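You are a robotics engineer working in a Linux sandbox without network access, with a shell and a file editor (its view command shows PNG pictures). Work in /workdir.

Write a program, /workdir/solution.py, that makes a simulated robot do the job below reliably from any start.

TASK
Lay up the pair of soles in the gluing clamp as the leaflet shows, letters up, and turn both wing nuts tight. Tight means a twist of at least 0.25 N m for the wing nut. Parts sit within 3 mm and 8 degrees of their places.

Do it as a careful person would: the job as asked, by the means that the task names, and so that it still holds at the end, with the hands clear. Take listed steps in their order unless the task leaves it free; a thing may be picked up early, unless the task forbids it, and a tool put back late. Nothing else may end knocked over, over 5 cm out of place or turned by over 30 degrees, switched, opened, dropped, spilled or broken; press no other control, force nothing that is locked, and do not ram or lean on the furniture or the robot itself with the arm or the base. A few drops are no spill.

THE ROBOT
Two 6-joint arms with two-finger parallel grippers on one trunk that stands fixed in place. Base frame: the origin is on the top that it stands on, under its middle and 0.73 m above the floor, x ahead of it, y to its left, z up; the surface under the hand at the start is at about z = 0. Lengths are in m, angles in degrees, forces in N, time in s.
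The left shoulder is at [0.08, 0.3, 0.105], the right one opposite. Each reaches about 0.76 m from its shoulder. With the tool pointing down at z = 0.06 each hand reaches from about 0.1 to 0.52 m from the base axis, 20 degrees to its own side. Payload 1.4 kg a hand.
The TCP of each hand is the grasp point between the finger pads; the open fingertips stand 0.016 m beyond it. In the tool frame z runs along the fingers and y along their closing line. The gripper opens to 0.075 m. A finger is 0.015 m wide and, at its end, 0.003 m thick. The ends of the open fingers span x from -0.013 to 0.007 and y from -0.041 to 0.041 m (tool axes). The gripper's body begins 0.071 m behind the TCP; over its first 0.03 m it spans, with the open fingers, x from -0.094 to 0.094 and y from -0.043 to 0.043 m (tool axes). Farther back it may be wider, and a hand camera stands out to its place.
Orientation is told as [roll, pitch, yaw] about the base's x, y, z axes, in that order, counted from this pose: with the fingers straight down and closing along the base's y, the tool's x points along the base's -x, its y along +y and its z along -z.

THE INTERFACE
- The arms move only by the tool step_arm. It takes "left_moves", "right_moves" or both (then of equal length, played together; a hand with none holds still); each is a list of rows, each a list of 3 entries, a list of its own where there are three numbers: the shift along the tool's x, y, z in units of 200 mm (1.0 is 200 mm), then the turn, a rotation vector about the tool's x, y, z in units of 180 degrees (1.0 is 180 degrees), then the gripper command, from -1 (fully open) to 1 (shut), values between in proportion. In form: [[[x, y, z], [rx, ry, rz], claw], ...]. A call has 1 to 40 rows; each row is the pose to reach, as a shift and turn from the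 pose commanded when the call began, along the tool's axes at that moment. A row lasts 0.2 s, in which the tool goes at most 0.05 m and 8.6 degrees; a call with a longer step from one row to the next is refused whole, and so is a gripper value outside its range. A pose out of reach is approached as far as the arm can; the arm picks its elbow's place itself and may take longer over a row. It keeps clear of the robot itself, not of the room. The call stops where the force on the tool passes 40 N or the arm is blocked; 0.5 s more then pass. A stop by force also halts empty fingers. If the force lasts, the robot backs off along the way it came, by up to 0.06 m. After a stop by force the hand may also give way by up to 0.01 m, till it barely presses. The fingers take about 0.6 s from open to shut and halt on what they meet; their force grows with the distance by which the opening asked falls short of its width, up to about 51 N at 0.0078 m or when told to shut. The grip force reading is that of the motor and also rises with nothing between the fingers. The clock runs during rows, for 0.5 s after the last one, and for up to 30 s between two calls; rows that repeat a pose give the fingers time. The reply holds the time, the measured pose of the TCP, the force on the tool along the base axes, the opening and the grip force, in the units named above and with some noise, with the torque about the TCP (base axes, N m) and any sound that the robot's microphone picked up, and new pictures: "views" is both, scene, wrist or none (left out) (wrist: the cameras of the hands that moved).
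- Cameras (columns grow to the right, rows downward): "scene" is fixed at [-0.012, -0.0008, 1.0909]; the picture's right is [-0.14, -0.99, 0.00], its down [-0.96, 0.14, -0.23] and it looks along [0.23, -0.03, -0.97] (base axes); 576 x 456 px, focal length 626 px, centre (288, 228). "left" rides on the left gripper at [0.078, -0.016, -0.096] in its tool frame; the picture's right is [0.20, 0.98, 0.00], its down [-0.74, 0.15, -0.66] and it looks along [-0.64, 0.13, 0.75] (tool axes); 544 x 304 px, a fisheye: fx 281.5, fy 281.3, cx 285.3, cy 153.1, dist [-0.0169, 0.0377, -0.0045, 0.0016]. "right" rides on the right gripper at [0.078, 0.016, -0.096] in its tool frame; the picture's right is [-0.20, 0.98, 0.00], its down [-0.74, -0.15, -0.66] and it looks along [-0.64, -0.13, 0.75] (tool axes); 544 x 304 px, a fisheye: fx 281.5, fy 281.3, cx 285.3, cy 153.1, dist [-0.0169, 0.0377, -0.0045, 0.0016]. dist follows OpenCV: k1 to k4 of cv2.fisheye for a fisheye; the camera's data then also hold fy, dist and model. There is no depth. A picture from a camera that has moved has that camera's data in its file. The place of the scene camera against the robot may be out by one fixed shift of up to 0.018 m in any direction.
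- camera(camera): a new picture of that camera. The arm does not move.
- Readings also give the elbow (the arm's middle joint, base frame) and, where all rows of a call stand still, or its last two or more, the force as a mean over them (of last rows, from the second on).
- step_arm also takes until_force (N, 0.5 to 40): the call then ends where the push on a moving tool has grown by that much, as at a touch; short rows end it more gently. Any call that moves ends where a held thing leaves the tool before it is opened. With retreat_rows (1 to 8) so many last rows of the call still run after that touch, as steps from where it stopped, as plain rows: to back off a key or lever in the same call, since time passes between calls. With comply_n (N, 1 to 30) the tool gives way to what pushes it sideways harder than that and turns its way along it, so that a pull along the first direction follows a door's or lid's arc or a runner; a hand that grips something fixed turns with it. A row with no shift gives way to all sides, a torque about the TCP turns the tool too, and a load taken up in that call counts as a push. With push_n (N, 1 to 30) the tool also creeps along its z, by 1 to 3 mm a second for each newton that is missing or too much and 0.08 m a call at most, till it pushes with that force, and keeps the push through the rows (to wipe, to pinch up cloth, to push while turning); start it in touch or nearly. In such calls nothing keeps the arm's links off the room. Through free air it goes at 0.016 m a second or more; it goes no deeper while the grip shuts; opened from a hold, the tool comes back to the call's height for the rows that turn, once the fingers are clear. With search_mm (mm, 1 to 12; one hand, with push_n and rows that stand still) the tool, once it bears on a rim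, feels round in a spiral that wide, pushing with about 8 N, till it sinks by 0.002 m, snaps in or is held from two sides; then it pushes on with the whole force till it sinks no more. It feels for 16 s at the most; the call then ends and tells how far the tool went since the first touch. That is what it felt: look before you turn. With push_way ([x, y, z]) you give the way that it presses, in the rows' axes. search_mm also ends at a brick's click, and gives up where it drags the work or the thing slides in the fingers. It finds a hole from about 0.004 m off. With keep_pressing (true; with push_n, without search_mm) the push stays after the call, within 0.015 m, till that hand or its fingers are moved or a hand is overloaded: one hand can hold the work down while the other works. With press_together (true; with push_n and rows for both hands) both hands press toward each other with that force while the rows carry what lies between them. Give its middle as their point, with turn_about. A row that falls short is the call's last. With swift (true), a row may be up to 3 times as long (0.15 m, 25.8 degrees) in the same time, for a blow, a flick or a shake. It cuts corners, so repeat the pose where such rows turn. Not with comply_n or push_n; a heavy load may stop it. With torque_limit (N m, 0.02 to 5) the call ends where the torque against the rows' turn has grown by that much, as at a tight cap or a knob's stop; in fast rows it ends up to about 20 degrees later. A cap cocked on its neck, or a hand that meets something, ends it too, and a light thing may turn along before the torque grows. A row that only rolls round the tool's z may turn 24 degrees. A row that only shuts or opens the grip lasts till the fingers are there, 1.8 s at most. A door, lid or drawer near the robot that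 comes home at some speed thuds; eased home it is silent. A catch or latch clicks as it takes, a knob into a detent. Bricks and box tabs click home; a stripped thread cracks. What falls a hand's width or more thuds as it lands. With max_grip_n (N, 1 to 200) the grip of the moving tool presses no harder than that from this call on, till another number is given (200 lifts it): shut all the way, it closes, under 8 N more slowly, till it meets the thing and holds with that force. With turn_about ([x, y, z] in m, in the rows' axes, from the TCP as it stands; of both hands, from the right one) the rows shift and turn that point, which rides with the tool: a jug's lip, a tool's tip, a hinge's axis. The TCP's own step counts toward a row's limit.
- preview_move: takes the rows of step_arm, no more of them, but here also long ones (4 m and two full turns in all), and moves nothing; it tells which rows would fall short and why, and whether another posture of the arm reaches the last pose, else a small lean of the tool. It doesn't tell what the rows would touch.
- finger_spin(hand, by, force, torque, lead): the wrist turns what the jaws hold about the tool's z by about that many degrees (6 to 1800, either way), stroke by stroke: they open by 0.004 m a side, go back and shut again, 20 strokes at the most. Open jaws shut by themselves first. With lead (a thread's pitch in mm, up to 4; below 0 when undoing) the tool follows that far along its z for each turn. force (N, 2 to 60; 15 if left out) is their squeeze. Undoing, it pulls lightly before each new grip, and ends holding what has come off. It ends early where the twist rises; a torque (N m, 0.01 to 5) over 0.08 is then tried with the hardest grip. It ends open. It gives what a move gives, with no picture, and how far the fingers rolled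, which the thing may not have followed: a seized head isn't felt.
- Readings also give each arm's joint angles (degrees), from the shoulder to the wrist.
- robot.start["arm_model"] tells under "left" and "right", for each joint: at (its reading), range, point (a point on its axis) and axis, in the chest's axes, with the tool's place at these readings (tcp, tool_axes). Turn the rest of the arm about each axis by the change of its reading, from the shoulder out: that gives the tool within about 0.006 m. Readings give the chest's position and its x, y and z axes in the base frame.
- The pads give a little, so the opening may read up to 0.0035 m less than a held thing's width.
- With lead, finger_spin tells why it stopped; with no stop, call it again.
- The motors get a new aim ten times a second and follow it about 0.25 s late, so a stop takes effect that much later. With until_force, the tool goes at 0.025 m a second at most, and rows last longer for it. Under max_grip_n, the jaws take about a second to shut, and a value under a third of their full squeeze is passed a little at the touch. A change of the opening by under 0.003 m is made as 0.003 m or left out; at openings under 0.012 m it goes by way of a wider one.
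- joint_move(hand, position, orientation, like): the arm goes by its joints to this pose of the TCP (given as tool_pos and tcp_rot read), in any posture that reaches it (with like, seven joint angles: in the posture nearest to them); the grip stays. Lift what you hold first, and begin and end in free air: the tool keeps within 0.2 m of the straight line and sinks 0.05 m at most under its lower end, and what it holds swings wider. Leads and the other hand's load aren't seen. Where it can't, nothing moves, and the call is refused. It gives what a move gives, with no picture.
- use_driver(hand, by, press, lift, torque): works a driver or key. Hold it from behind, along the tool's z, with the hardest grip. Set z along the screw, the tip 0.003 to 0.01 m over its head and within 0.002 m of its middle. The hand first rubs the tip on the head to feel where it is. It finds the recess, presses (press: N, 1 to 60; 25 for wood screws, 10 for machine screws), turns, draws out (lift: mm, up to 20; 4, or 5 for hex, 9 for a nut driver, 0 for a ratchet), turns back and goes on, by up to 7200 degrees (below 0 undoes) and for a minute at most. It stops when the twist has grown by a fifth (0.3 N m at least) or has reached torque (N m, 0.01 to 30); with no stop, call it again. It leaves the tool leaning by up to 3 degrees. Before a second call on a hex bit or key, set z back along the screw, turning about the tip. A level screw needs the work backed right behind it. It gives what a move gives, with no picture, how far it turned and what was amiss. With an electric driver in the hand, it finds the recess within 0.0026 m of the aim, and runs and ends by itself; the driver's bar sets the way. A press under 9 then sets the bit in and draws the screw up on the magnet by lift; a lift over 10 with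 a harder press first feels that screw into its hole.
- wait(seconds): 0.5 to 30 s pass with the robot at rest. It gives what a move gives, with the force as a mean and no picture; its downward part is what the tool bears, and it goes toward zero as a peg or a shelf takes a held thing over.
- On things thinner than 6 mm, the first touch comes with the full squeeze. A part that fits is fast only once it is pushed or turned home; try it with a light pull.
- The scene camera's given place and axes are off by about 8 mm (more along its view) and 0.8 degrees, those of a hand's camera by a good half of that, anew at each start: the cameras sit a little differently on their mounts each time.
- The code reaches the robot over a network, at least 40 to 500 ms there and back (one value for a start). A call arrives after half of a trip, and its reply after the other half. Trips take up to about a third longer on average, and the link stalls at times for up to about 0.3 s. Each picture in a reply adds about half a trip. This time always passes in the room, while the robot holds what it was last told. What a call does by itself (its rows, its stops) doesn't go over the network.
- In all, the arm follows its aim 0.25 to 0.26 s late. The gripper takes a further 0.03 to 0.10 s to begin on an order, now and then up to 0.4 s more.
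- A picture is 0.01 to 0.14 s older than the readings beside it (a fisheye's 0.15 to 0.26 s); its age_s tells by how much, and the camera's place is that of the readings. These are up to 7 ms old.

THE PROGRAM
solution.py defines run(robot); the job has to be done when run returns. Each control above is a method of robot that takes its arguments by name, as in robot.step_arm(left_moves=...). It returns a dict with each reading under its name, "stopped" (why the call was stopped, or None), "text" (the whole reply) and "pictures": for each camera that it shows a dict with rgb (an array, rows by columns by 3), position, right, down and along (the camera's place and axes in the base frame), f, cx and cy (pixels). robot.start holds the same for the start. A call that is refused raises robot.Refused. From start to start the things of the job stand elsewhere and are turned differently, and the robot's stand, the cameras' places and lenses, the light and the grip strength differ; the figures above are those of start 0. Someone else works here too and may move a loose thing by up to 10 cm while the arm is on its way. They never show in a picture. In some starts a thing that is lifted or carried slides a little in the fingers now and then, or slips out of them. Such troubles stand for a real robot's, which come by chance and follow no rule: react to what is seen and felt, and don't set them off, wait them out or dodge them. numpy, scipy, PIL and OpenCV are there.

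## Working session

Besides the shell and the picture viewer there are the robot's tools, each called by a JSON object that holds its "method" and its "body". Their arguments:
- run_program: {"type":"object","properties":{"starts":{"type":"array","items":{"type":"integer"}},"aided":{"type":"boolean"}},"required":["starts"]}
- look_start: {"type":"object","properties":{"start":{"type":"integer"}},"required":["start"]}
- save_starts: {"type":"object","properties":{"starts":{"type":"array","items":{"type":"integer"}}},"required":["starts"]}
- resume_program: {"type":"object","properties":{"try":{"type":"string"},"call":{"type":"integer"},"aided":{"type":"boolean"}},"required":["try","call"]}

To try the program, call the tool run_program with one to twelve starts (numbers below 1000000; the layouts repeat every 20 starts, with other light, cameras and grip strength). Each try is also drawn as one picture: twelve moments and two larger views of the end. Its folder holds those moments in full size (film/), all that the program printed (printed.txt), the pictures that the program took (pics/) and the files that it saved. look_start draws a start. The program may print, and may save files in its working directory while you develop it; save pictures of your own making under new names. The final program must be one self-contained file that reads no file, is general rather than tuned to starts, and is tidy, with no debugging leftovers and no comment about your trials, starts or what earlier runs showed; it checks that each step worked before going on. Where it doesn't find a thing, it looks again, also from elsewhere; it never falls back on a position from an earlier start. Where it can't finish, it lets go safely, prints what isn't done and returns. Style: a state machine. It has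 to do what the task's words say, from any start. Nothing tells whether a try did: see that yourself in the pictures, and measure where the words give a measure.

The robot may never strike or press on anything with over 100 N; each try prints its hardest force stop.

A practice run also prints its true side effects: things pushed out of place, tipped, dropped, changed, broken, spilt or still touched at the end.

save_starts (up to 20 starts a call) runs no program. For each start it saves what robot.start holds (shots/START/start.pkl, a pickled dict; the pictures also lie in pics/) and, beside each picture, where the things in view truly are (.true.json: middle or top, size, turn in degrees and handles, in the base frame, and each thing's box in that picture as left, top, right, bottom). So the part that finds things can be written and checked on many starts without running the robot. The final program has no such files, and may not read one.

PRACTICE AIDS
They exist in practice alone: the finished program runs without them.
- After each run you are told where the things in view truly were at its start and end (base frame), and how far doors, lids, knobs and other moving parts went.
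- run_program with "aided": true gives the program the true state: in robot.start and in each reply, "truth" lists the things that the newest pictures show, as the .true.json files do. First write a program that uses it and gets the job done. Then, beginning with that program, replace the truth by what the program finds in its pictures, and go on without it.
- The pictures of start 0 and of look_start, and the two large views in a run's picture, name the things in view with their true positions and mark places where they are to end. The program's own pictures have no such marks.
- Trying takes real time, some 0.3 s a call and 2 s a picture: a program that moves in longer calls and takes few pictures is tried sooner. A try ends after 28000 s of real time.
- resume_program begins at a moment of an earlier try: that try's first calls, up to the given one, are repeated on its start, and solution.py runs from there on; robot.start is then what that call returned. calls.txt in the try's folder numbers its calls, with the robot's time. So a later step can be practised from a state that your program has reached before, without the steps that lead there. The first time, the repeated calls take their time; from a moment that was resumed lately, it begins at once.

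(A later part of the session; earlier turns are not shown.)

```bash
cd /workdir; wc -l src/*.py; cat src/g_job.py
```

```text
   310 src/a_shapes.py
   149 src/b_arm.py
   352 src/c_vision.py
   191 src/d_find.py
   313 src/e_plan.py
    72 src/f_rig.py
   715 src/g_job.py
  2102 total
# ---------------------------------------------------------------- the job

GRIP = {"midsole": 16, "footbed": 16, "bar": 200, "nut": 200}
# The share of its edges that has to fit before a part counts as found.
NEEDED = {"bar": 0.55, "washer": 0.63, "nut": 0.63}
# Above this height nothing stands on the board.
SKY = BOARD_Z + STUD_TOP + 22 * MM
# The left hand's places for looking over its half of the table: x, y, yaw and pitch.
POSTS = np.array([(0.39, 0.30, 0, -8), (0.38, 0.47, 10, -10), (0.23, 0.48, 10, 0), (0.22, 0.31, 0, 0),
                  (0.22, 0.14, -20, 0), (0.26, 0.10, -90, 0), (0.26, -0.03, -90, 0), (0.38, 0.12, -20, -15)])
# Where to try for a stud, along the tool's x and y; the camera judges x the worst.
PECKS = np.array([(0, 0), (2, 0), (-2, 0), (1, -1), (1, 1), (0, 0), (-1, -1), (-1, 1), (3, -1), (3, 1),
                  (4, 0), (-4, 0), (0, -2), (0, 2), (2, -2), (2, 2)]) * (MM, 1.7 * MM)
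# The soft arm falls short by this much when it drags something.
DRAG_LAG = 16 * MM
# The thread: its pitch, how far a nut runs down it, and the half turns that this may take.
PITCH, RUN, FEWEST_STROKES, STROKES = 1.25 * MM, 7 * MM, 10, 16
# The twist that counts as tight, and the reading that proves it in spite of the joints' friction (N m).
TIGHT, FIRM = 0.25, 0.75
# A nut trails the turning hand by this angle, with a wing against a finger.
WING_LAG = 21


class Seat:
    """A place in the clamp, in the bed's frame, and the part that has been put there."""

    def __init__(self, name, kind, side, pose, clear):
        self.name, self.kind, self.side, self.pose = name, kind, side, pose
        self.rise = clear - pose[2, 3]
        self.part = None

    def goals(self, bed):
        """The poses in which a part fits here."""
        step = {"bar": 180, "washer": 30, "nut": 10}.get(self.kind, 360)
        return np.array([bed.pose @ self.pose @ turn(2, yaw) for yaw in range(0, 360, step)])

    def entry(self, bed):
        """The moves that a hand needs room for when it holds a part at the seat."""
        axis = bed.pose @ self.pose
        turns = (-60, -120, -180) if self.kind == "nut" else ()
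        return [shift(z=self.rise)] + [axis @ turn(2, yaw) @ inverse(axis) for yaw in turns]


def seats():
    """The leaflet's steps in their order."""
    steps, level = [], PLATE
    for kind in SOLES:
        steps += [Seat(f"{name} {kind}", kind, side, shift(0, side * SOLE_Y, level), PIN_TOP + 4 * MM)
                  for name, side in (("left", 1), ("right", -1))]
        level += THICKNESS[kind]
    level -= GROOVE_DEPTH
    for kind, height in (("bar", level), ("washer", level + THICKNESS["bar"]), ("nut", STUD_TOP - LEAD_IN)):
        steps += [Seat(f"{name} {kind}", kind, 0, flat(x, 0, height, 90), STUD_TOP + 4 * MM)
                  for name, x in (("toe", STUD_X), ("heel", -STUD_X))]
    return steps


def alike(planned, seen):
    """Whether a plan for one pose of a part still holds for another."""
    change = between(planned, seen)
    return length(change[:3]) < 8 * MM and length(change[3:]) < 7


def note(*words):
    print(*words, flush=True)


class Job:
    """The state machine. Each state is a method that returns the next state."""

    TRIES, SURVEYS = 20, 8

    def __init__(self, robot):
        self.hands = [Hand(1, robot.start), Hand(-1, robot.start)]
        self.bed, self.board, self.seats = Body("bed", "bed"), Body("board", "board"), seats()
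        self.parts = [Body(seat.name if seat.side else seat.kind, seat.kind, seat.side) for seat in self.seats]
        self.filter = Filter(self.hands, [self.bed, self.board] + self.parts)
        self.rig = Rig(robot, self.hands, self.filter)
        self.seat = self.part = self.origin = self.leg = self.options = self.first = None
        self.tries = self.misses = self.searches = self.surveys = self.strokes = 0
        self.snug = False

    def run(self):
        state = self.survey
        while state is not None:
            state = state()

    @property
    def laid(self):
        return [seat.part for seat in self.seats if seat.part is not None]

    @property
    def place(self):
        """The pose of the current seat; for a bar, a washer or a nut it lies on the stud's axis."""
        return self.bed.pose @ self.seat.pose

    @property
    def marks(self):
        """The clamp and the top of what lies in it, by which a camera finds its place."""
        return [self.bed] + [part for part in self.laid if part.kind != "nut"][-6:]

    # ------------------------------------------------------------ getting about

    def shape(self, hand):
        """Points of the gripper and of what it holds, in the tool frame."""
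        points = gripper_points(hand.width, 10 * MM)
        return points if hand.held is None else np.vstack([points, carry(hand.held.local, hand.held.points)])

    def relief(self):
        return Relief(self.filter.solids([hand.held for hand in self.hands]))

    def go(self, hand, pose, floor=0.0):
        """Take a hand over everything to a pose, with the other hand out of the way."""
        other = self.hands[hand is self.hands[0]]
        if other.side * other.pose[1, 3] < 0.4 and other.side * pose[1, 3] > other.side * other.pose[1, 3] - 0.5:
            self.park(other)
        poses = route(hand, hand.pose, pose, self.shape(hand), self.relief(), floor)
        return poses is not None and self.rig.move(hand, poses)

    def park(self, hand):
        pose = tool_at((0.26, 0.47 * hand.side, 0.14), 0)
        poses = route(hand, hand.pose, pose, self.shape(hand), self.relief(), SKY)
        self.rig.move(hand, poses or [above(hand.pose, 0.05), pose])

    def hover(self, hand, pose, height):
        """A pose within reach at a height over another."""
        raised = within_reach(hand, above(pose, height), self.shape(hand), self.relief(), 4 * MM, 0)
        return above(pose, height) if raised is None else raised

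    # ------------------------------------------------------------ looking

    def look(self, hand):
        """A new picture, with the hand's errors brought up to date from the clamp and the board."""
        return self.anchor(self.rig.look(hand))

    def anchor(self, view, needed=0.45):
        self.filter.loosen(self.bed, doubt(0.1, 0, 0, 0.04))
        view.edges, view.shows_clamp = None, False
        if self.filter.observe(view, self.marks + [self.board], needed) >= needed:
            fits = view.edges.fits[view.edges.owner < len(self.marks)]
            view.shows_clamp = fits.sum() > 0.5 * len(fits) + 3
        return view

    def clamp_in_place(self, view):
        """Whether the view shows the clamp where it was, or only a little pushed aside."""
        start = self.filter.state()
        if not view.shows_clamp:
            self.filter.loosen(self.bed, doubt(4, 0, 0, 3))
            if not self.anchor(view, 0.65).shows_clamp:
                self.filter.restore(start)
        return view.shows_clamp

    def measure(self, view, body, *doubts):
        """Fit a body to a view, with ever wider doubt while it fits badly; returns the share that fits, or 0."""
        start, best = self.filter.state(), (0.0, None)
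        for sigmas, enough in zip(doubts, (0.72, 0.6, 0)):
            self.filter.restore(start)
            self.filter.loosen(body, sigmas)
            share = self.filter.observe(view, [body], 0.45)
            if share > best[0] + 0.1 * (best[0] >= 0.45):
                best = share, self.filter.state()
            if best[0] > enough:
                break
        self.filter.restore(best[1] if best[0] >= 0.45 else start)
        return best[0] * (best[0] >= 0.45)

    def likeliest(self, view, body, poses, sigmas, needed):
        """Fit a body from each of several poses and keep the best; the first is favoured a little."""
        start, best = self.filter.state(), (-1.0, None)
        for index, pose in enumerate(poses):
            self.filter.restore(start)
            self.filter.put(body, body.parent, pose, sigmas)
            share = self.filter.observe(view, [body], 0) - 0.04 * (index > 0)
            if share > best[0]:
                best = share, self.filter.state()
        self.filter.restore(best[1] if best[0] >= needed else start)
        return best[0] >= needed

    def measure_resting(self, view, part, *wider):
        lean = min(0.2 + tilt(part.pose) / 15, 6)
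        wide = doubt(5, 3, 7, 6) if self.searches else doubt(5, 0.3, lean, 6)
        return self.measure(view, part, doubt(2, 0.2, lean, 3), wide, *wider)

    def measure_held(self, view, part, may_slide=True):
        """Fit the part in the fingers; a long one that fits badly may have slid or swung far in them."""
        slight = np.array([0.7 * MM, 0.3 * MM, 0.2 * MM, 0.3, 0.7, 0.7])
        loose = np.array([4 * MM, 0.7 * MM, 1.5 * MM, 1.5, 6, 3])
        share = self.measure(view, part, slight, loose)
        if share < 0.6 and part.long and may_slide:
            poses = [part.parent.pose @ turn(1, swing) @ part.local @ shift(x=slide * MM)
                     for swing in (0, -14, 14) for slide in (0, -9, 9, -18, 18, -27, 27, -36, 36)]
            self.likeliest(view, part, poses, loose, max(share + 0.2, 0.6))

    def tour(self):
        """Pictures from all posts of both hands; later tours stray from the posts."""
        views = []
        for hand in self.hands:
            if hand.held is None:
                hand.claw = FULL_OPENING
            strays = self.filter.random.uniform(-1, 1, POSTS.shape) * (0.02, 0.04, 20, 4) * (self.surveys > 1)
            for x, y, yaw, pitch in POSTS + strays:
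                self.go(hand, self.hover(hand, tool_at((x, y * hand.side, 0.145), yaw * hand.side, pitch), 0), SKY)
                views.append(self.rig.look(hand))
        return views

    def orient(self, views):
        """Find the board and the clamp in views of both hands, and learn the arms' errors from them."""
        if not self.find_board(views, 20):
            return False
        finder = Finder(self.filter, views, "steel")
        finder.keep_to(self.board)
        found = finder.candidates(self.bed)
        if not found:
            return False
        rough = flat(*found[0][1][:2, 3], BOARD_Z, heading(found[0][1]))
        ranked = finder.ranked(self.bed, rough)
        finders = [[Finder(self.filter, [view], "steel") for view in [v for v in ranked if v.hand is hand][:3]]
                   for hand in self.hands]
        self.filter.put(self.bed, None, rough, doubt(30, 0.2, 0.05, 5))
        return self.lock(finders[0], range(4)) and self.lock(finders[1], [0]) and self.find_board(views, 6)

    def register(self, views):
        """Work out the camera's place for each view, from the clamp outward; tells whether the clamp showed."""
        clamp = self.bed.pose[:3, 3]
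        for view in sorted(views, key=lambda view: length((carry(view.camera, (0, 0, 0.25)) - clamp)[:2])):
            self.rig.recall(view.hand, view.joints)
            self.anchor(view)
            if view.hand.held is None:
                self.filter.observe_fingers(view)
            view.fix(self.board)
        return sum(view.shows_clamp for view in views) > 2

    def find_board(self, views, millimetres):
        self.board.local = None
        pose = Finder(self.filter, views, "mat").middle()
        if pose is not None:
            self.filter.put(self.board, None, pose, doubt(millimetres, 0.2, 0.05, millimetres / 6))
            self.filter.furniture = furniture(self.board)
        return pose is not None

    def lock(self, finders, quarters):
        """Fit one hand's view to the clamp, whose square plate may be turned by these quarter turns."""
        start, rough = self.filter.state(), self.bed.pose
        for finder in finders:
            view, results = finder.views[0], []
            poses = [pose for _, pose in finder.candidates(self.bed)[:4]] or [rough]
            seen = min(poses, key=lambda pose: length((pose - rough)[:2, 3]))
            sight = np.r_[unit(seen[:3, 3] - view.camera[:3, 3]) * 20 * MM, 0, 0, 0]
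            noise = np.diag(doubt(4, 4, 6, 2) ** 2) + np.outer(sight, sight)
            for quarter in quarters:
                self.rig.recall(view.hand, view.joints)
                self.bed.local = rough @ turn(2, 90 * quarter)
                yaw = heading(self.bed.pose) + wrap(heading(seen) - heading(rough), 90)
                self.filter.suggest(view, self.bed, flat(*seen[:2, 3], BOARD_Z, yaw), noise)
                results.append((self.filter.observe(view, self.marks), self.filter.state()))
                self.filter.restore(start)
            share, state = max(results, key=lambda result: result[0])
            if share > (0.62 if self.laid else 0.72):
                self.filter.restore(state)
                return True
        return False

    def find(self, views, bodies, lean=0.0):
        """Look for one of some like bodies in all views together, then in each alone. Returns it, or None."""
        colour = bodies[0].prisms[0].colour
        screens = [part for part in self.parts if part.known and not lean]
        needed = NEEDED.get(bodies[0].kind, 0.6)
        if self.searches and not lean and self.part.long and self.part.kind == bodies[0].kind:
            # A long part that may have fallen has to fit well before it is taken to lie flat.
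            needed = 0.75
        finder = Finder(self.filter, views, colour, screens)
        scouts = (Finder(self.filter, [view], colour, screens) for view in views if len(views) > 1)
        found = (finder.settle(bodies, self.board, lean, scout, needed) for scout in itertools.chain([finder], scouts))
        return next(filter(None, found), None)

    def find_parts(self, views, lean=0.0):
        """Look in the views for every part whose place is not known, the big ones first."""
        for kind in dict.fromkeys(part.kind for part in self.parts):
            lost = [part for part in self.parts if part.kind == kind and part.local is None]
            while lost and self.find(views, lost, lean):
                lost = [part for part in lost if part.local is None]

    # ------------------------------------------------------------ states

    def survey(self):
        """Look over the whole table and find the board, the clamp and the loose parts."""
        self.surveys += 1
        if self.surveys > self.SURVEYS:
            return self.give_up
        views = self.tour()
        if self.part is None or self.part.parent not in self.hands:
            for part in set(self.parts) - set(self.laid):
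                part.local = None
        # The battens are left out while it is not known what covers them.
        prisms, self.board.prisms = self.board.prisms, self.board.prisms[:2]
        found = (self.bed.known or self.orient(views)) and self.register(views)
< truncated lines 306-422 >
...ride=5 * MM)
        if hand.force[2] < TOUCH:
            rig.reach(hand, tool, 3 * MM)
        if length((hand.pose - tool)[:3, 3]) < 3.5 * MM and hand.force[2] < 2.5 * TOUCH:
            rig.jaws(hand, 0, GRIP.get(part.kind, 30))
        if not 0.75 * grasp.width - 2.5 * MM < hand.width < grasp.width + 3.5 * MM:
            note("The fingers did not close well on the", part.name)
            rig.jaws(hand, grasp.opening)
            rig.move(hand, [backed(hand.pose, Planner.LIFT)], stride=0.01)
            grasp.cost += 4
            return self.search
        self.origin, seated = part.pose, inverse(hand.pose) @ part.pose
        seated[1, 3] += (inverse(grasp.pose) - seated)[1, 3]
        self.filter.put(part, hand, hand.pose @ seated, np.array([MM, 0.6 * MM, 0.6 * MM, 0.7, 1.5, 1.5]))
        hand.held, self.misses = part, 0
        if part.kind in FOAM and not grasp.tipping:
            part.prisms = build(part.kind, part.side, min(1.0, hand.width / grasp.width))
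        rig.move(hand, [above(hand.pose, Planner.LIFT)], stride=6 * MM)
        if self.holding() and not grasp.tipping:
            self.measure_held(rig.look(hand), part)
        return self.carry

    def holding(self):
        gone = "left the tool" in str(self.rig.stopped)
        return not gone and self.leg.hand.width > 0.6 * self.leg.grasp.width - 2 * MM

    def slid(self):
        """Whether the part sits so differently in the fingers that the plan may not hold."""
        change = between(inverse(self.leg.grasp.pose), self.part.local)
        return length(change[:3]) > 8 * MM or (self.part.long and length(change[3:]) > 10)

    def target(self, height=0.0):
        """The tool's pose that holds the part at a height over where it is to be let go."""
        goal = self.leg.target
        if self.leg.final:
            goals = self.seat.goals(self.bed)
            goal = goals[np.einsum("nij,ij->n", goals[:, :3, :3], goal[:3, :3]).argmax()]
        return above(goal, height) @ inverse(self.part.local)

    def carry(self):
        """Take the part over its place and line it up there."""
        hand, rise = self.leg.hand, self.seat.rise if self.leg.final else 8 * MM
        if not self.holding():
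            return self.dropped
        if self.slid() or min(hand.room(self.target()), hand.room(self.target(rise))) < 0.8:
            self.leg.grasp.cost += 4
            return self.plan
        arrived = self.go(hand, self.hover(hand, self.target(), rise + 8 * MM))
        for height in (4 * MM, MM):
            if not self.holding():
                return self.dropped
            if not arrived:
                return self.plan
            view = self.look(hand)
            if self.leg.grasp.tipping:
                return self.set_right
            if self.leg.final and not self.clamp_in_place(view):
                note("The clamp is not where it was")
                self.bed.local = None
                return self.survey
            self.measure_held(view, self.part)
            if self.slid():
                return self.plan
            arrived = self.rig.move(hand, [self.target(rise + height)], stride=5 * MM)
        return self.insert if self.leg.final else self.set_down

    @property
    def height(self):
        """How high the held part is over the place where it is to be let go."""
        return (self.leg.hand.pose - self.target())[2, 3]

    def lower(self, start, end, stage, aside=np.eye(4)):
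        """Lower the held part in stages; tells whether nothing held it up."""
        hand = self.leg.hand
        for height in np.linspace(start, end, int(np.ceil(max(start - end, 0) / stage)) + 1)[1:]:
            self.rig.move(hand, [aside @ self.target(height)], stride=3 * MM)
            if hand.force[2] > TOUCH or not self.holding():
                return False
        return True

    def set_right(self):
        """Set the leaning part on its edge and draw the lower finger out from under it."""
        hand = self.leg.hand
        self.rig.move(hand, [self.target()], stride=4 * MM)
        self.lower(0, -10 * MM, 3 * MM)
        self.rig.jaws(hand, self.leg.grasp.width + 7 * MM)
        self.rig.move(hand, [shift(*-Planner.DRAW * unit(hand.pose[:2, 2])) @ hand.pose], stride=3 * MM)
        self.let_go(self.board, self.leg.rest, 0.045)
        return self.plan

    def set_down(self):
        """Put the part down on the board, to be taken anew."""
        self.lower(8 * MM, -0.5 * MM, 5 * MM)
        if not self.holding():
            return self.dropped
        self.let_go(self.board, self.leg.rest, 0.045)
        return self.plan

    def let_go(self, parent, pose, height):
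        hand = self.leg.hand
        self.rig.jaws(hand, self.leg.grasp.opening - 2 * MM)
        self.filter.put(self.part, parent, pose, doubt(1.5, 0.4, 0.3, 1.5))
        self.part.prisms = build(self.part.kind, self.part.side)
        hand.held = None
        self.rig.move(hand, [above(hand.pose, Planner.LIFT), self.hover(hand, hand.pose, height)], stride=8 * MM)

    def insert(self):
        """Lower the part between the pins or onto the stud."""
        hand, seat, part, rig = self.leg.hand, self.seat, self.part, self.rig
        entered = self.lower(seat.rise, seat.rise - 11 * MM, 3 * MM) if seat.side else self.find_stud()
        if entered and part.kind != "nut":
            entered = self.lower(self.height, 10 * MM if part.kind == "bar" else -1.5 * MM, 7 * MM)
        if entered and part.kind == "bar":
            self.work_in()
        if not self.holding():
            return self.dropped
        for other in self.laid[-4:]:
            self.filter.loosen(other, doubt(0.6, 0.3, 0.1, 0.4))
        self.measure_held(self.look(hand), part, may_slide=False)
        if not self.sits(inverse(self.bed.pose) @ part.pose, 2.5 * MM if seat.side else 5 * MM, 3.5 * MM):
            note("The", part.name, "did not go down into its place")
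            self.misses += 1
            rig.move(hand, [above(hand.pose, seat.rise + 4 * MM - self.height)], stride=5 * MM)
            return self.plan
        if part.kind == "nut":
            return self.start_thread
        self.let_go(self.bed, self.place @ turn(2, heading(inverse(self.place) @ part.pose)), max(seat.rise, 0.045))
        return self.check_bar if part.kind == "bar" else self.check

    def find_stud(self):
        """Get the part's hole over the stud, with light pecks round about if it lands on the stud's top."""
        hand, expected = self.leg.hand, self.seat.rise - 4 * MM
        top, deepest = expected, (np.inf, None)
        for peck in PECKS:
            # A peck that went much deeper than a later one was in the hole after all.
            aside = shift(*unit(hand.pose[:2, :2].T).T @ peck)
            if deepest[0] < top - 3 * MM:
                aside, deepest = deepest[1], (np.inf, None)
            raised = above(hand.pose, max(top + 5 * MM - self.height, 0))
            self.rig.move(hand, [raised, aside @ self.target(top + 5 * MM), aside @ self.target(top + 3 * MM)], 3 * MM)
            self.lower(top + 3 * MM, top - 7 * MM, 2 * MM, aside)
            if not self.holding():
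                break
            if self.height < top - 3 * MM:
                # The stud's axis and top tell better than the camera how the part sits in the fingers.
                felt = shift(*(self.place - self.part.pose)[:2, 3], expected - top)
                self.filter.put(self.part, hand, felt @ self.part.pose, doubt(0.6, 0.6, 0.6, 0.8))
                return True
            top = max(top, self.height)
            if self.height < deepest[0]:
                deepest = self.height, shift(*(hand.pose - self.target())[:2, 3])
        return False

    def work_in(self):
        """Wag a bar down its stud, past the thread's end and into the grooves; this squares up the pads."""
        hand, phases = self.leg.hand, np.arange(1, 55) * 30 * RAD
        sizes = np.minimum(np.linspace(4, 0, len(phases)), 1)
        heights = np.maximum(10 * MM - 0.6 * MM * np.arange(len(phases)), -2 * MM)
        for sense in (1, -1, 1):
            wags = [flat(size * 1.5 * MM * np.cos(1.5 * phase), size * 2.5 * MM * np.sin(1.5 * phase), height,
                         size * 6 * np.sin(phase)) for phase, size, height in zip(sense * phases, sizes, heights)]
            self.rig.move(hand, [self.place @ wag @ inverse(self.place) @ self.target() for wag in wags])
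            if self.height < 3.5 * MM or not self.holding():
                break
            self.rig.move(hand, [self.target(12 * MM)], stride=3 * MM)

    def sits(self, pose, across, up):
        """Whether a pose in the bed's frame is that of the current seat."""
        error = inverse(self.seat.pose) @ pose
        period = {"bar": 180, "washer": 1, "nut": 1}.get(self.seat.kind, 360)
        heights = carry(error, self.part.points)[:, 2] - self.part.points[:, 2]
        return (length(error[:2, 3]) < across and heights.max() < up
                and abs(wrap(heading(error), period)) < 4)

    def check(self):
        """See that the part lies in its place."""
        if not self.measure_resting(self.look(self.leg.hand), self.part, doubt(4, 3, 4, 6)):
            return self.search
        if not self.sits(self.part.local, 2.5 * MM, 3.5 * MM):
            note("The", self.part.name, "lies out of place")
            return self.plan
        self.seat.part = self.part
        return self.choose

    def check_bar(self):
        """See from the side that the bar lies down in the grooves, and not on their rims."""
        hand, bar = self.leg.hand, self.part
        cocked = [shift(y=-y) @ turn(0, 9 * np.sign(y)) @ shift(y=y) for y in (0.01, -0.01)]
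        changes, level, seen = [np.eye(4), shift(z=GROOVE_DEPTH)] + cocked, bar.local, False
        for pose in sorted((hand.pose @ shift(y=y) for y in (0.085, -0.085)), key=lambda pose: -hand.room(pose)):
            self.go(hand, self.hover(hand, pose, 0))
            view = self.look(hand)
            poses = [self.bed.pose @ level @ change for change in changes]
            if self.likeliest(view, bar, poses, doubt(0.6, 0.15, 0.15, 1), 0.45):
                seen = True
                if self.sits(bar.local, 2.5 * MM, 2 * MM):
                    self.seat.part = bar
                    return self.choose
        note("The bar lies out of place")
        return self.plan if seen else self.search

    def dropped(self):
        """Take it that the part has fallen under the hand."""
        note("The", self.part.name, "slipped out of the fingers")
        self.let_go(self.board, self.part.pose, Planner.LIFT)
        return self.search

    def start_thread(self):
        """Leave the nut to the stud, and keep the grip for the first stroke."""
        self.first = inverse(self.place) @ self.target()
        self.strokes, self.snug = 0, False
        self.filter.put(self.part, self.bed, self.place @ self.first @ self.part.local, doubt(0.3, 1, 0.3, 3))
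        self.leg.hand.held = None
        return self.run_down

    @property
    def turned(self):
        """How far the hand has gone clockwise in this stroke."""
        return 90 - wrap(heading(inverse(self.place) @ self.leg.hand.pose) - heading(self.first) + 90)

    def swept(self, pose, start, end):
        """The pose carried clockwise round the stud from one angle to another."""
        angles = np.linspace(start, end, int(abs(end - start) / 7.5) + 2)[1:]
        return [self.place @ turn(2, -angle) @ inverse(self.place) @ pose for angle in angles]

    def run_down(self):
        """Give the nut half a turn, unless it comes to bear; the first strokes press it into the thread."""
        hand = self.leg.hand
        options = {"push_n": 5} if self.strokes % STROKES < 2 else {}
        self.snug = not self.rig.move(hand, self.swept(hand.pose, 0, 180), torque_limit=TIGHT, **options)
        return self.tighten if self.snug else self.regrip

    def tighten(self):
        """Go on slowly with the stroke till the nut stands a firm twist."""
        hand = self.leg.hand
        for _ in range(12):
            if self.turned > 170:
                break
            self.rig.move(hand, self.swept(hand.pose, 0, min(174 - self.turned, 60)), swing=2, torque_limit=2 * TIGHT)
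            self.rig.move(hand, self.swept(hand.pose, 0, 5))
            if hand.torque[2] > FIRM:
                return self.release if self.strokes >= FEWEST_STROKES else self.back_off
        return self.regrip

    def regrip(self):
        """Open, turn back and take the hub anew, as much lower as the nut has gone."""
        hand, rig = self.leg.hand, self.rig
        self.strokes += 1
        sink = RUN if self.snug and self.strokes > FEWEST_STROKES else min(self.strokes % STROKES * PITCH / 2, RUN)
        rig.jaws(hand, 0.06)
        if self.strokes == 2 * STROKES:
            return self.leave_nut
        rig.move(hand, self.swept(above(self.place @ self.first, -sink), self.turned, 0))
        if self.strokes % 3 == 0:
            self.look(hand)
        rig.reach(hand, above(self.place @ self.first, -sink), 3 * MM)
        rig.jaws(hand, 0)
        if hand.width < 1.4 * HUB_RADIUS:
            return self.leave_nut
        return self.tighten if self.snug else self.run_down

    def back_off(self):
        """The nut has jammed high on the stud: undo the stroke and begin it anew."""
        hand = self.leg.hand
        self.tries += 4
        self.rig.move(hand, self.swept(hand.pose, 0, -self.turned))
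        return self.run_down if self.tries < self.TRIES else self.leave_nut

    def leave_nut(self):
        """The thread has not taken the nut: look where it is."""
        note("The nut did not run down the stud")
        self.let_go(self.board, self.part.pose, 0.045)
        return self.search

    def release(self):
        """Let go of the tight nut."""
        hand = self.leg.hand
        pose = above(self.place, -RUN) @ turn(2, heading(inverse(self.place) @ hand.pose) + WING_LAG)
        self.rig.jaws(hand, 0.06)
        self.filter.put(self.part, self.bed, pose, doubt(0.3, 0.5, 0.3, 3))
        self.rig.move(hand, [above(hand.pose, 0.03)], stride=8 * MM)
        self.seat.part = self.part
        return self.choose

    def give_up(self):
        """Put down whatever is in the fingers."""
        for hand in self.hands:
            if hand.held is not None:
                gap = self.relief().gap(hand.pose[None], self.shape(hand), 0)[0]
                self.rig.move(hand, [above(hand.pose, -gap)], stride=5 * MM)
                self.let_go(self.board, self.part.pose, 0.045)
        return self.finish

    def finish(self):
        """Take the hands away and tell what is left undone."""
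        for hand in self.hands:
            self.park(hand)
        left = [seat.name for seat in self.seats if seat.part is None]
        note("Not done: " + ", ".join(left) if left else "The soles are laid up and both wing nuts are tight")


def run(robot):
    Job(robot).run()
```

```bash
cd /workdir; cat src/f_rig.py; cat dev/xp.py; cat dev/rp.py
```

```text
# ---------------------------------------------------------------- motion

# The upward force that tells of a touch (N).
TOUCH = 6


def line(start, end, stride, swing):
    """Poses from start (left out) to end in even steps."""
    step = between(start, end)
    count = int(max(1, np.ceil(length(step[:3]) / stride), np.ceil(length(step[3:]) / swing)))
    return [nudged(start, step * (k + 1) / count) for k in range(count)]


class Rig:
    """Moves the hands to true poses and keeps the filter up with the readings."""

    def __init__(self, robot, hands, estimate):
        self.robot, self.hands, self.filter = robot, hands, estimate
        self.stopped = None

    def play(self, hand, steps, **options):
        """One call of rows, given as poses in the tool's frame. Tells whether it ran to its end."""
        claw = float(np.clip(1 - 2 * hand.claw / FULL_OPENING, -1, 1))
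        last, steps = steps[-1], [between(np.eye(4), step) for step in steps]
        rows = [[(step[:3] / 0.2).tolist(), (step[3:] / 180).tolist(), claw] for step in steps]
        try:
            reply = self.robot.step_arm(**{hand.name + "_moves": rows}, **options)
        except self.robot.Refused as refusal:
            self.stopped = str(refusal)
            return False
        for each in self.hands:
            before = each.joints
            each.read(reply)
            if np.abs(each.joints - before).max() > 0.3:
                self.filter.travelled(each, each.joints - before)
        self.stopped = reply["stopped"]
        # The joints hunt round their aim, so only a part of a small miss is taken for real.
        miss = between(hand.reading, hand.aim @ last)
        known = not self.stopped and "push_n" not in options
        hand.aim = nudged(hand.reading, known * miss * min(0.7, 1.5 * MM / (length(miss[:3]) + 1e-9)))
        return not self.stopped

    def move(self, hand, poses, stride=0.03, swing=8.0, **options):
        """Lead the tool through true poses, unless one of them is well out of reach."""
        if hand.room(np.array(poses)).min() < -10:
            return False
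        aims = [hand.aim]
        for pose in poses:
            aims += line(aims[-1], hand.chain(hand.joints_for(pose))[0], stride, swing)
        aims.append(aims[-1])
        return all(self.play(hand, [inverse(aims[first]) @ aim for aim in aims[first + 1:first + 41]], **options)
                   for first in range(0, len(aims) - 1, 40))

    def reach(self, hand, pose, stride):
        """Move to a nearby pose, and once more if the tool has ended clearly off it in free air."""
        self.move(hand, [pose], stride)
        if length((hand.pose - pose)[:3, 3]) > 1.8 * MM and hand.force[2] < TOUCH:
            self.move(hand, [pose], stride)

    def jaws(self, hand, opening, force=200):
        hand.claw = min(opening, FULL_OPENING)
        self.play(hand, [np.eye(4)] * 2, max_grip_n=force)

    def recall(self, hand, joints):
        """Reckon with other readings of a hand, to work through an earlier view."""
        self.filter.travelled(hand, joints - hand.joints)
        hand.joints = joints

    def look(self, hand):
        return View(hand, self.robot.camera(camera=hand.name)["pictures"][hand.name])


import os; os.environ['OMP_NUM_THREADS']=os.environ['OPENBLAS_NUM_THREADS']='1'
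import sys; sys.path.insert(0,'/workdir/dev')
from truth import *
cv2.setNumThreads(1)
import sol,time,traceback,glob
class Stream:
    def __init__(s,name): s.name,s.n,s.f=name,0,None
    def append(s,x):
        s.f=s.f or open(s.name,'wb');pickle.dump(x,s.f);s.f.flush();s.n+=1
    def extend(s,xs): [s.append(x) for x in xs]
    def __len__(s): return s.n
def unstream(name):
    out=[]
    with open(name,'rb') as f:
        try:
            while 1: out.append(pickle.load(f))
        except (EOFError,pickle.UnpicklingError): pass
    return out[0] if len(out)==1 and isinstance(out[0],list) else out
LOG=Stream('log.pkl');FITS=Stream('fits.pkl');CLOCK=[0]
TR=[]
def tprint(*a):
    if not TR: TR.append(open('trace.txt','w'))
    print('[%d]'%(len(LOG)-1),*a,flush=True,file=TR[0])
def _note(*a):
    a=[('%.2f'%x if isinstance(x,float) else x) for x in a]
    tprint('##',*a)
    if a[0]!='Step:' and a[0][0].isupper(): print('[%d]'%(len(LOG)-1),*a)
sol.note=_note
class Rec:
    def __init__(s,r): s.r=r; s.start=r.start; s.Refused=r.Refused
    def __getattr__(s,n):
        def f(**k):
            t=time.time();o=getattr(s.r,n)(**k);o['wall']=(t,time.time());LOG.append((n,k,o));CLOCK[0]=o.get('clock',CLOCK[0])
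            if o.get('stopped'): tprint('STOP',o['stopped'])
            elif 'out of reach' in o['text'] or 'would meet' in o['text']: tprint('TEXT',o['text'].split('\n')[-1])
            if 'sound' in o: tprint('SOUND',o['sound'])
            return o
        return f
def snapshot(job):
    F=job.filter
    return dict(errors=[h.errors.copy() for h in job.hands],joints=[h.joints.copy() for h in job.hands],width=[h.width for h in job.hands],gain=[h.gain for h in job.hands],cov=F.covariance.astype(np.float32),
      bodies=[(None if b.parent is None else 'bed' if b.parent is job.bed else b.parent.name,None if b.local is None else b.local.copy()) for b in F.bodies],
      seats=[None if s.part is None else job.parts.index(s.part) for s in job.seats],reading=[h.reading.copy() for h in job.hands],claw=[h.claw for h in job.hands])
def restore(j,snap):
    F=j.filter
    for i,(h,e,q,w,g) in enumerate(zip(j.hands,snap['errors'],snap['joints'],snap['width'],snap['gain'])):
        h.errors,h.joints,h.width,h.gain,h.held=e.copy(),q,w,g,None
        if 'reading' in snap: h.reading,h.claw=snap['reading'][i],snap['claw'][i];h.aim=h.reading
    par={None:None,'bed':j.bed,'board':j.board,'left':j.hands[0],'right':j.hands[1]}
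    for b,(p,l) in zip(F.bodies,snap['bodies']):
        b.parent,b.local=par[p],l;b.prisms=build(b.kind,b.side)
        if b.parent in j.hands:
            b.parent.held=b
            if b.kind in FOAM: b.prisms=build(b.kind,b.side,min(1,b.parent.width/.051))
    F.covariance=snap['cov'].astype(float);F.covariance+=1e-12*np.eye(F.size)
    for st,i in zip(j.seats,snap['seats']): st.part=None if i is None else j.parts[i]
    if j.board.local is not None: F.furniture=furniture(j.board)
STEPS={}
def instrument(job):
    F=job.filter;obs=F.observe
    def observe(view,bodies,needed=.5):
        snap=snapshot(job);b=bodies[0];p0=b.pose;c0=view.camera;view.edges=None
        q=obs(view,bodies,needed);d=between(inverse(c0)@p0,inverse(view.camera)@b.pose)
        if view.anchor is not None or getattr(job,'now','')=='survey':
            if q>.55 and view.anchor is not None and job.now!='survey': tprint('   cand',b.name,'q%.2f'%q,fmt(b.pose))
            return q
        FITS.append(dict(call=len(LOG)-1,hand=view.hand.name,bodies=[F.bodies.index(x) for x in bodies],q=q,before=snap,after=snapshot(job)))
        t='%s q%.2f n%d d%.1fmm %.1fdeg'%(b.name,q,0 if view.edges is None else len(view.edges.points),length(d[:3])*1e3,length(d[3:]))
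        if b is not job.bed:
            if job.seat and b.parent is not None and job.bed.known and length((job.bed.pose@job.seat.pose-b.pose)[:2,3])<.03: t+=' seat'+fmt(inverse(job.bed.pose@job.seat.pose)@b.pose)
            else: t+=' '+fmt(b.pose)
        tprint(' fit',t);return q
    F.observe=observe
    def run(state=None):
        state=state or job.survey;t0=time.time()
        job.leg=job.leg or Leg(job.hands[0],None,None)
        while state is not None:
            name=job.now=state.__name__
            if name=='choose': STEPS[len(LOG)-1]=snapshot(job);tprint('t=%.0f wall %.0f'%(CLOCK[0],time.time()-t0))
            if name=='regrip': h=job.leg.hand;tprint('## stroke',job.strokes,'%.0f z %.1f'%(job.turned,(h.pose-job.place@job.first)[2,3]*1e3),h.torque,h.force)
            state=state()
            if name=='choose' and job.seat: tprint('## Step:',job.seat.name)
            if name=='tighten': h=job.leg.hand;tprint('## tighten',job.strokes,'%.0f'%job.turned,h.torque,h.force)
            if name=='survey' and job.bed.known: tprint('survey: bed',fmt(job.bed.pose),'board',fmt(job.board.pose),*['\n     %s %s'%(p.name,fmt(p.pose) if p.known else 'LOST') for p in job.parts if p not in job.laid])
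            if name=='plan' and job.leg and state.__name__ in('approach','carry'):
                l=job.leg;tprint('leg',l.hand.name,'final' if l.final else 'relay','grasp',fmt(l.grasp.pose@DOWN),'to',fmt(l.target))
            elif name=='grip': tprint('grip width %.1f'%(job.leg.hand.width*1e3),'inhand',job.part.parent in job.hands and fmt(inverse(job.part.local)@DOWN))
            elif (name,state and state.__name__) not in(('approach','grip'),('choose','plan'),('carry','insert'),('carry','set_down'),('insert','check'),('run_down','regrip'),('regrip','run_down'),('check','choose')): tprint(name,'->',state and state.__name__)
        tprint('wall %.0fs'%(time.time()-t0),'clock',CLOCK[0],'cpu %.0f'%time.process_time())
    job.run=run
def save(): pickle.dump(STEPS,open('steps.pkl','wb'))
def aided_survey(job,truth):
    B=bodies_of(truth);free=list(job.filter.bodies);F=job.filter
    for b,p in B:
        m=[x for x in free if (x.kind,x.side)==(b.kind,b.side)][0];free.remove(m)
        F.put(m,None,p,doubt(1,.2,.05,.5) if m in(job.bed,job.board) else doubt(3,.3,.2,2))
    F.furniture=furniture(job.board)
    for h in job.hands:
        for x,y,yaw,pitch in ((.39,.30,0,-8),(.24,.32,0,0),(.24,.14,-20,0),(.38,.14,-20,-15),(.26,.10,-90,0))+(((.24,.48,10,0),(.38,.46,10,-12)) if h.side<0 else ()):
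            T=tool_at((x,y*h.side,.135),yaw*h.side,pitch)
            job.go(h,job.hover(h,T,0));v=job.look(h);F.observe_fingers(v)
    return job.choose
class Dummy:
    def __init__(s,start): s.start=start
def main(robot,patch=None,resume=None):
    r=Rec(robot);state=None
    if resume:
        d=glob.glob('/workdir/runs/%s*'%resume[0])[0];start=unstream(d+'/log.pkl')[0][2]
        job=Job(Dummy(start));job.rig.robot=r;restore(job,pickle.load(open(d+'/steps.pkl','rb'))[resume[1]])
        LOG.append(('start',{},start));LOG.extend([('old',{},{})]*resume[1]);state=job.choose
    else: LOG.append(('start',{},r.start));job=Job(r)
    instrument(job)
    try:
        if patch: patch(job,r)
        job.run(state)
    except Exception: traceback.print_exc()
    finally: save()

def mid(robot,name,call,body):
    """resume in the middle of a step, from the snapshot of the fit at that call"""
    r=Rec(robot);d=glob.glob('/workdir/runs/%s*'%name)[0];L=unstream(d+'/log.pkl');start=L[0][2]
    job=Job(Dummy(start));job.rig.robot=r;restore(job,[f for f in unstream(d+'/fits.pkl') if f['call']==call][-1]['after'])
    LOG.append(('start',{},start));LOG.extend([('old',{},{})]*call);del L
    instrument(job);job.now='mid'
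    job.seat=next((s for s in job.seats if s.part is None),None)
    try: body(job,r)
    except Exception: traceback.print_exc()
    finally: save()

def drops(prob,kinds=None,near=.15,again=0.):
    """practice only: let parts fall during a carry, to have fallen parts to recover"""
    def patch(job,r):
        rng=np.random.default_rng(int(r.start['pictures']['left']['rgb'].sum()));done=set();real=Rec.__getattr__(r,'step_arm')
        def step_arm(**k):
            hand=job.leg.hand;key=hand.name+'_moves'
            if job.now=='carry' and hand.held is not None and key in k and len(k[key])>=7 and job.seat not in done and (kinds is None or job.part.kind in kinds):
                rows=k[key];P=np.array([(hand.pose@nudged(np.eye(4),np.r_[np.array(x[0])*.2,np.array(x[1])*180])@job.part.local)[:3,3] for x in rows])
                ok=[i for i in range(2,len(rows)-1) if length((P[i-1]-job.bed.pose[:3,3])[:2])<near]
                if ok:
                    if rng.random()>=again: done.add(job.seat)
                    if rng.random()<prob:
                        i=int(rng.choice(ok));w=min(1,max(-1,1-2*(hand.width+.012)/.075))
                        rows=[[a,b,w if n>=i else c] for n,(a,b,c) in enumerate(rows[:i+2])]
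                        real(**{**k,key:rows});o=real(**{key:[[[0,0,0],[0,0,0],1]]*2})
                        tprint('DROP',job.part.name,'at bed',np.round(carry(inverse(job.bed.pose),P[i-1])*1e3))
                        o=dict(o);o['stopped']='the held thing left the tool';return o
            return real(**k)
        r.step_arm=step_arm
    return patch

def after_drop(pose,index=None,hand=1,searches=0,steps=1):
    """body for mid(): look for the fallen part round a place and go on for some steps"""
    def body(job,r):
        part=[p for p in job.parts if p.local is None][0] if index is None else job.parts[index]
        job.filter.put(part,job.board,pose,doubt(5,5,5,5));job.choose();job.part=part;job.leg=Leg(job.hands[hand],None,None);job.searches=searches
        real=job.choose;n=[0]
        def choose():
            n[0]+=1
            return job.finish if n[0]>=steps else real()
        job.choose=choose;job.run(job.search)
    return body

def fresh(robot,count,steps=1,patch=None):
    """resume a run without logs: the first `count` seats are filled; survey anew and go on for some steps"""
    r=Rec(robot);start=dict(robot.start)
    start['pictures']={n:robot.camera(camera=n)['pictures'][n] for n in ('left','right')}
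    LOG.append(('start',{},start));job=Job(Dummy(start));job.rig.robot=r
    for seat,part in zip(job.seats[:count],job.parts):
        seat.part,part.parent,part.local=part,job.bed,seat.pose;job.filter.forget(part,doubt(1,.4,.3,1))
    instrument(job);real=job.choose;n=[0]
    def choose():
        n[0]+=1
        return job.finish if n[0]>steps else real()
    job.choose=choose
    try:
        if patch: patch(job,r)
        job.run()
    except Exception: traceback.print_exc()
    finally: save()
from truth import *
from replay import crop,wire,sheet
import glob
from xp import restore,unstream
class Dummy:
    def __init__(s,start): s.start=start
class Run:
    def __init__(s,name):
        s.dir=glob.glob('/workdir/runs/%s*'%name)[0]
        s.L=unstream(s.dir+'/log.pkl');s.FITS=unstream(s.dir+'/fits.pkl')
        s.job=Job(Dummy(s.L[0][2]))
    def restore(s,snap): restore(s.job,snap)
    def view(s,call,when='after',k=-1):
        f=[f for f in s.FITS if f['call']==call][k];s.restore(f[when]);s.f=f
        h=s.job.hands[f['hand']=='right'];return View(h,s.L[call][2]['pictures'][h.name])
    def calls(s): return sorted({f['call'] for f in s.FITS})
def topview(v,frame,z,lo,hi,res=.0004,gain=1.5):
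    xs=np.arange(hi[0],lo[0],-res);ys=np.arange(hi[1],lo[1],-res);G=np.stack([*np.meshgrid(xs,ys,indexing='ij'),np.full((len(xs),len(ys)),z)],-1)
    im=pick_up(v.image,v.project(v.camera,carry(frame,G)))
    im=np.clip(im*gain,0,255).astype(np.uint8)
    for x in np.arange(np.ceil(lo[0]*100),hi[0]*100): 
        r=int((hi[0]-x/100)/res);cv2.line(im,(0,r),(6,r),(255,255,0));cv2.putText(im,'%d'%(x*10),(8,r+3),0,.3,(255,255,0))
    for y in np.arange(np.ceil(lo[1]*100),hi[1]*100):
        c=int((hi[1]-y/100)/res);cv2.line(im,(c,0),(c,6),(255,255,0))
        if y%2==0: cv2.putText(im,'%d'%(y*10),(c-10,16),0,.3,(255,255,0))
    return im
def overlay(r,call,scale=2):
    v=r.view(call);es=[]
    for f in [f for f in r.FITS if f['call']==call]:
        B=[r.job.filter.bodies[i] for i in f['bodies']]
        if any(b.local is None for b in B): continue
        e=body_edges(v,B,r.job.filter.solids(B))
        if len(e.points)==0: continue
        e.match(3);o,w=e.nearest(np.zeros(len(e.points)),1);e.fits=(w>0)&(abs(o)<1);es.append(e)
    return draw(v,es,scale)
def calls(r,a,b):
    for i in range(a,min(b+1,len(r.L))):
        n,k,o=r.L[i]
        if n=='step_arm':
            h='right' if 'right_moves' in k else 'left';m=k[h+'_moves']
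            print(i,h[0],len(m),np.round(np.array(m[-1][0])*200,1),np.round(np.array(m[-1][1])*180,1),'%.2f'%m[-1][2],{a:b for a,b in k.items() if 'moves' not in a and a!='push_way'},'p',np.array(o[h+'_tool_pos'])*1000,'F',o[h+'_contact_force'],'T',o[h+'_torque'],'w',o[h+'_width'],o[h+'_grip_force'],o['stopped'] or '')
        else: print(i,n)
```

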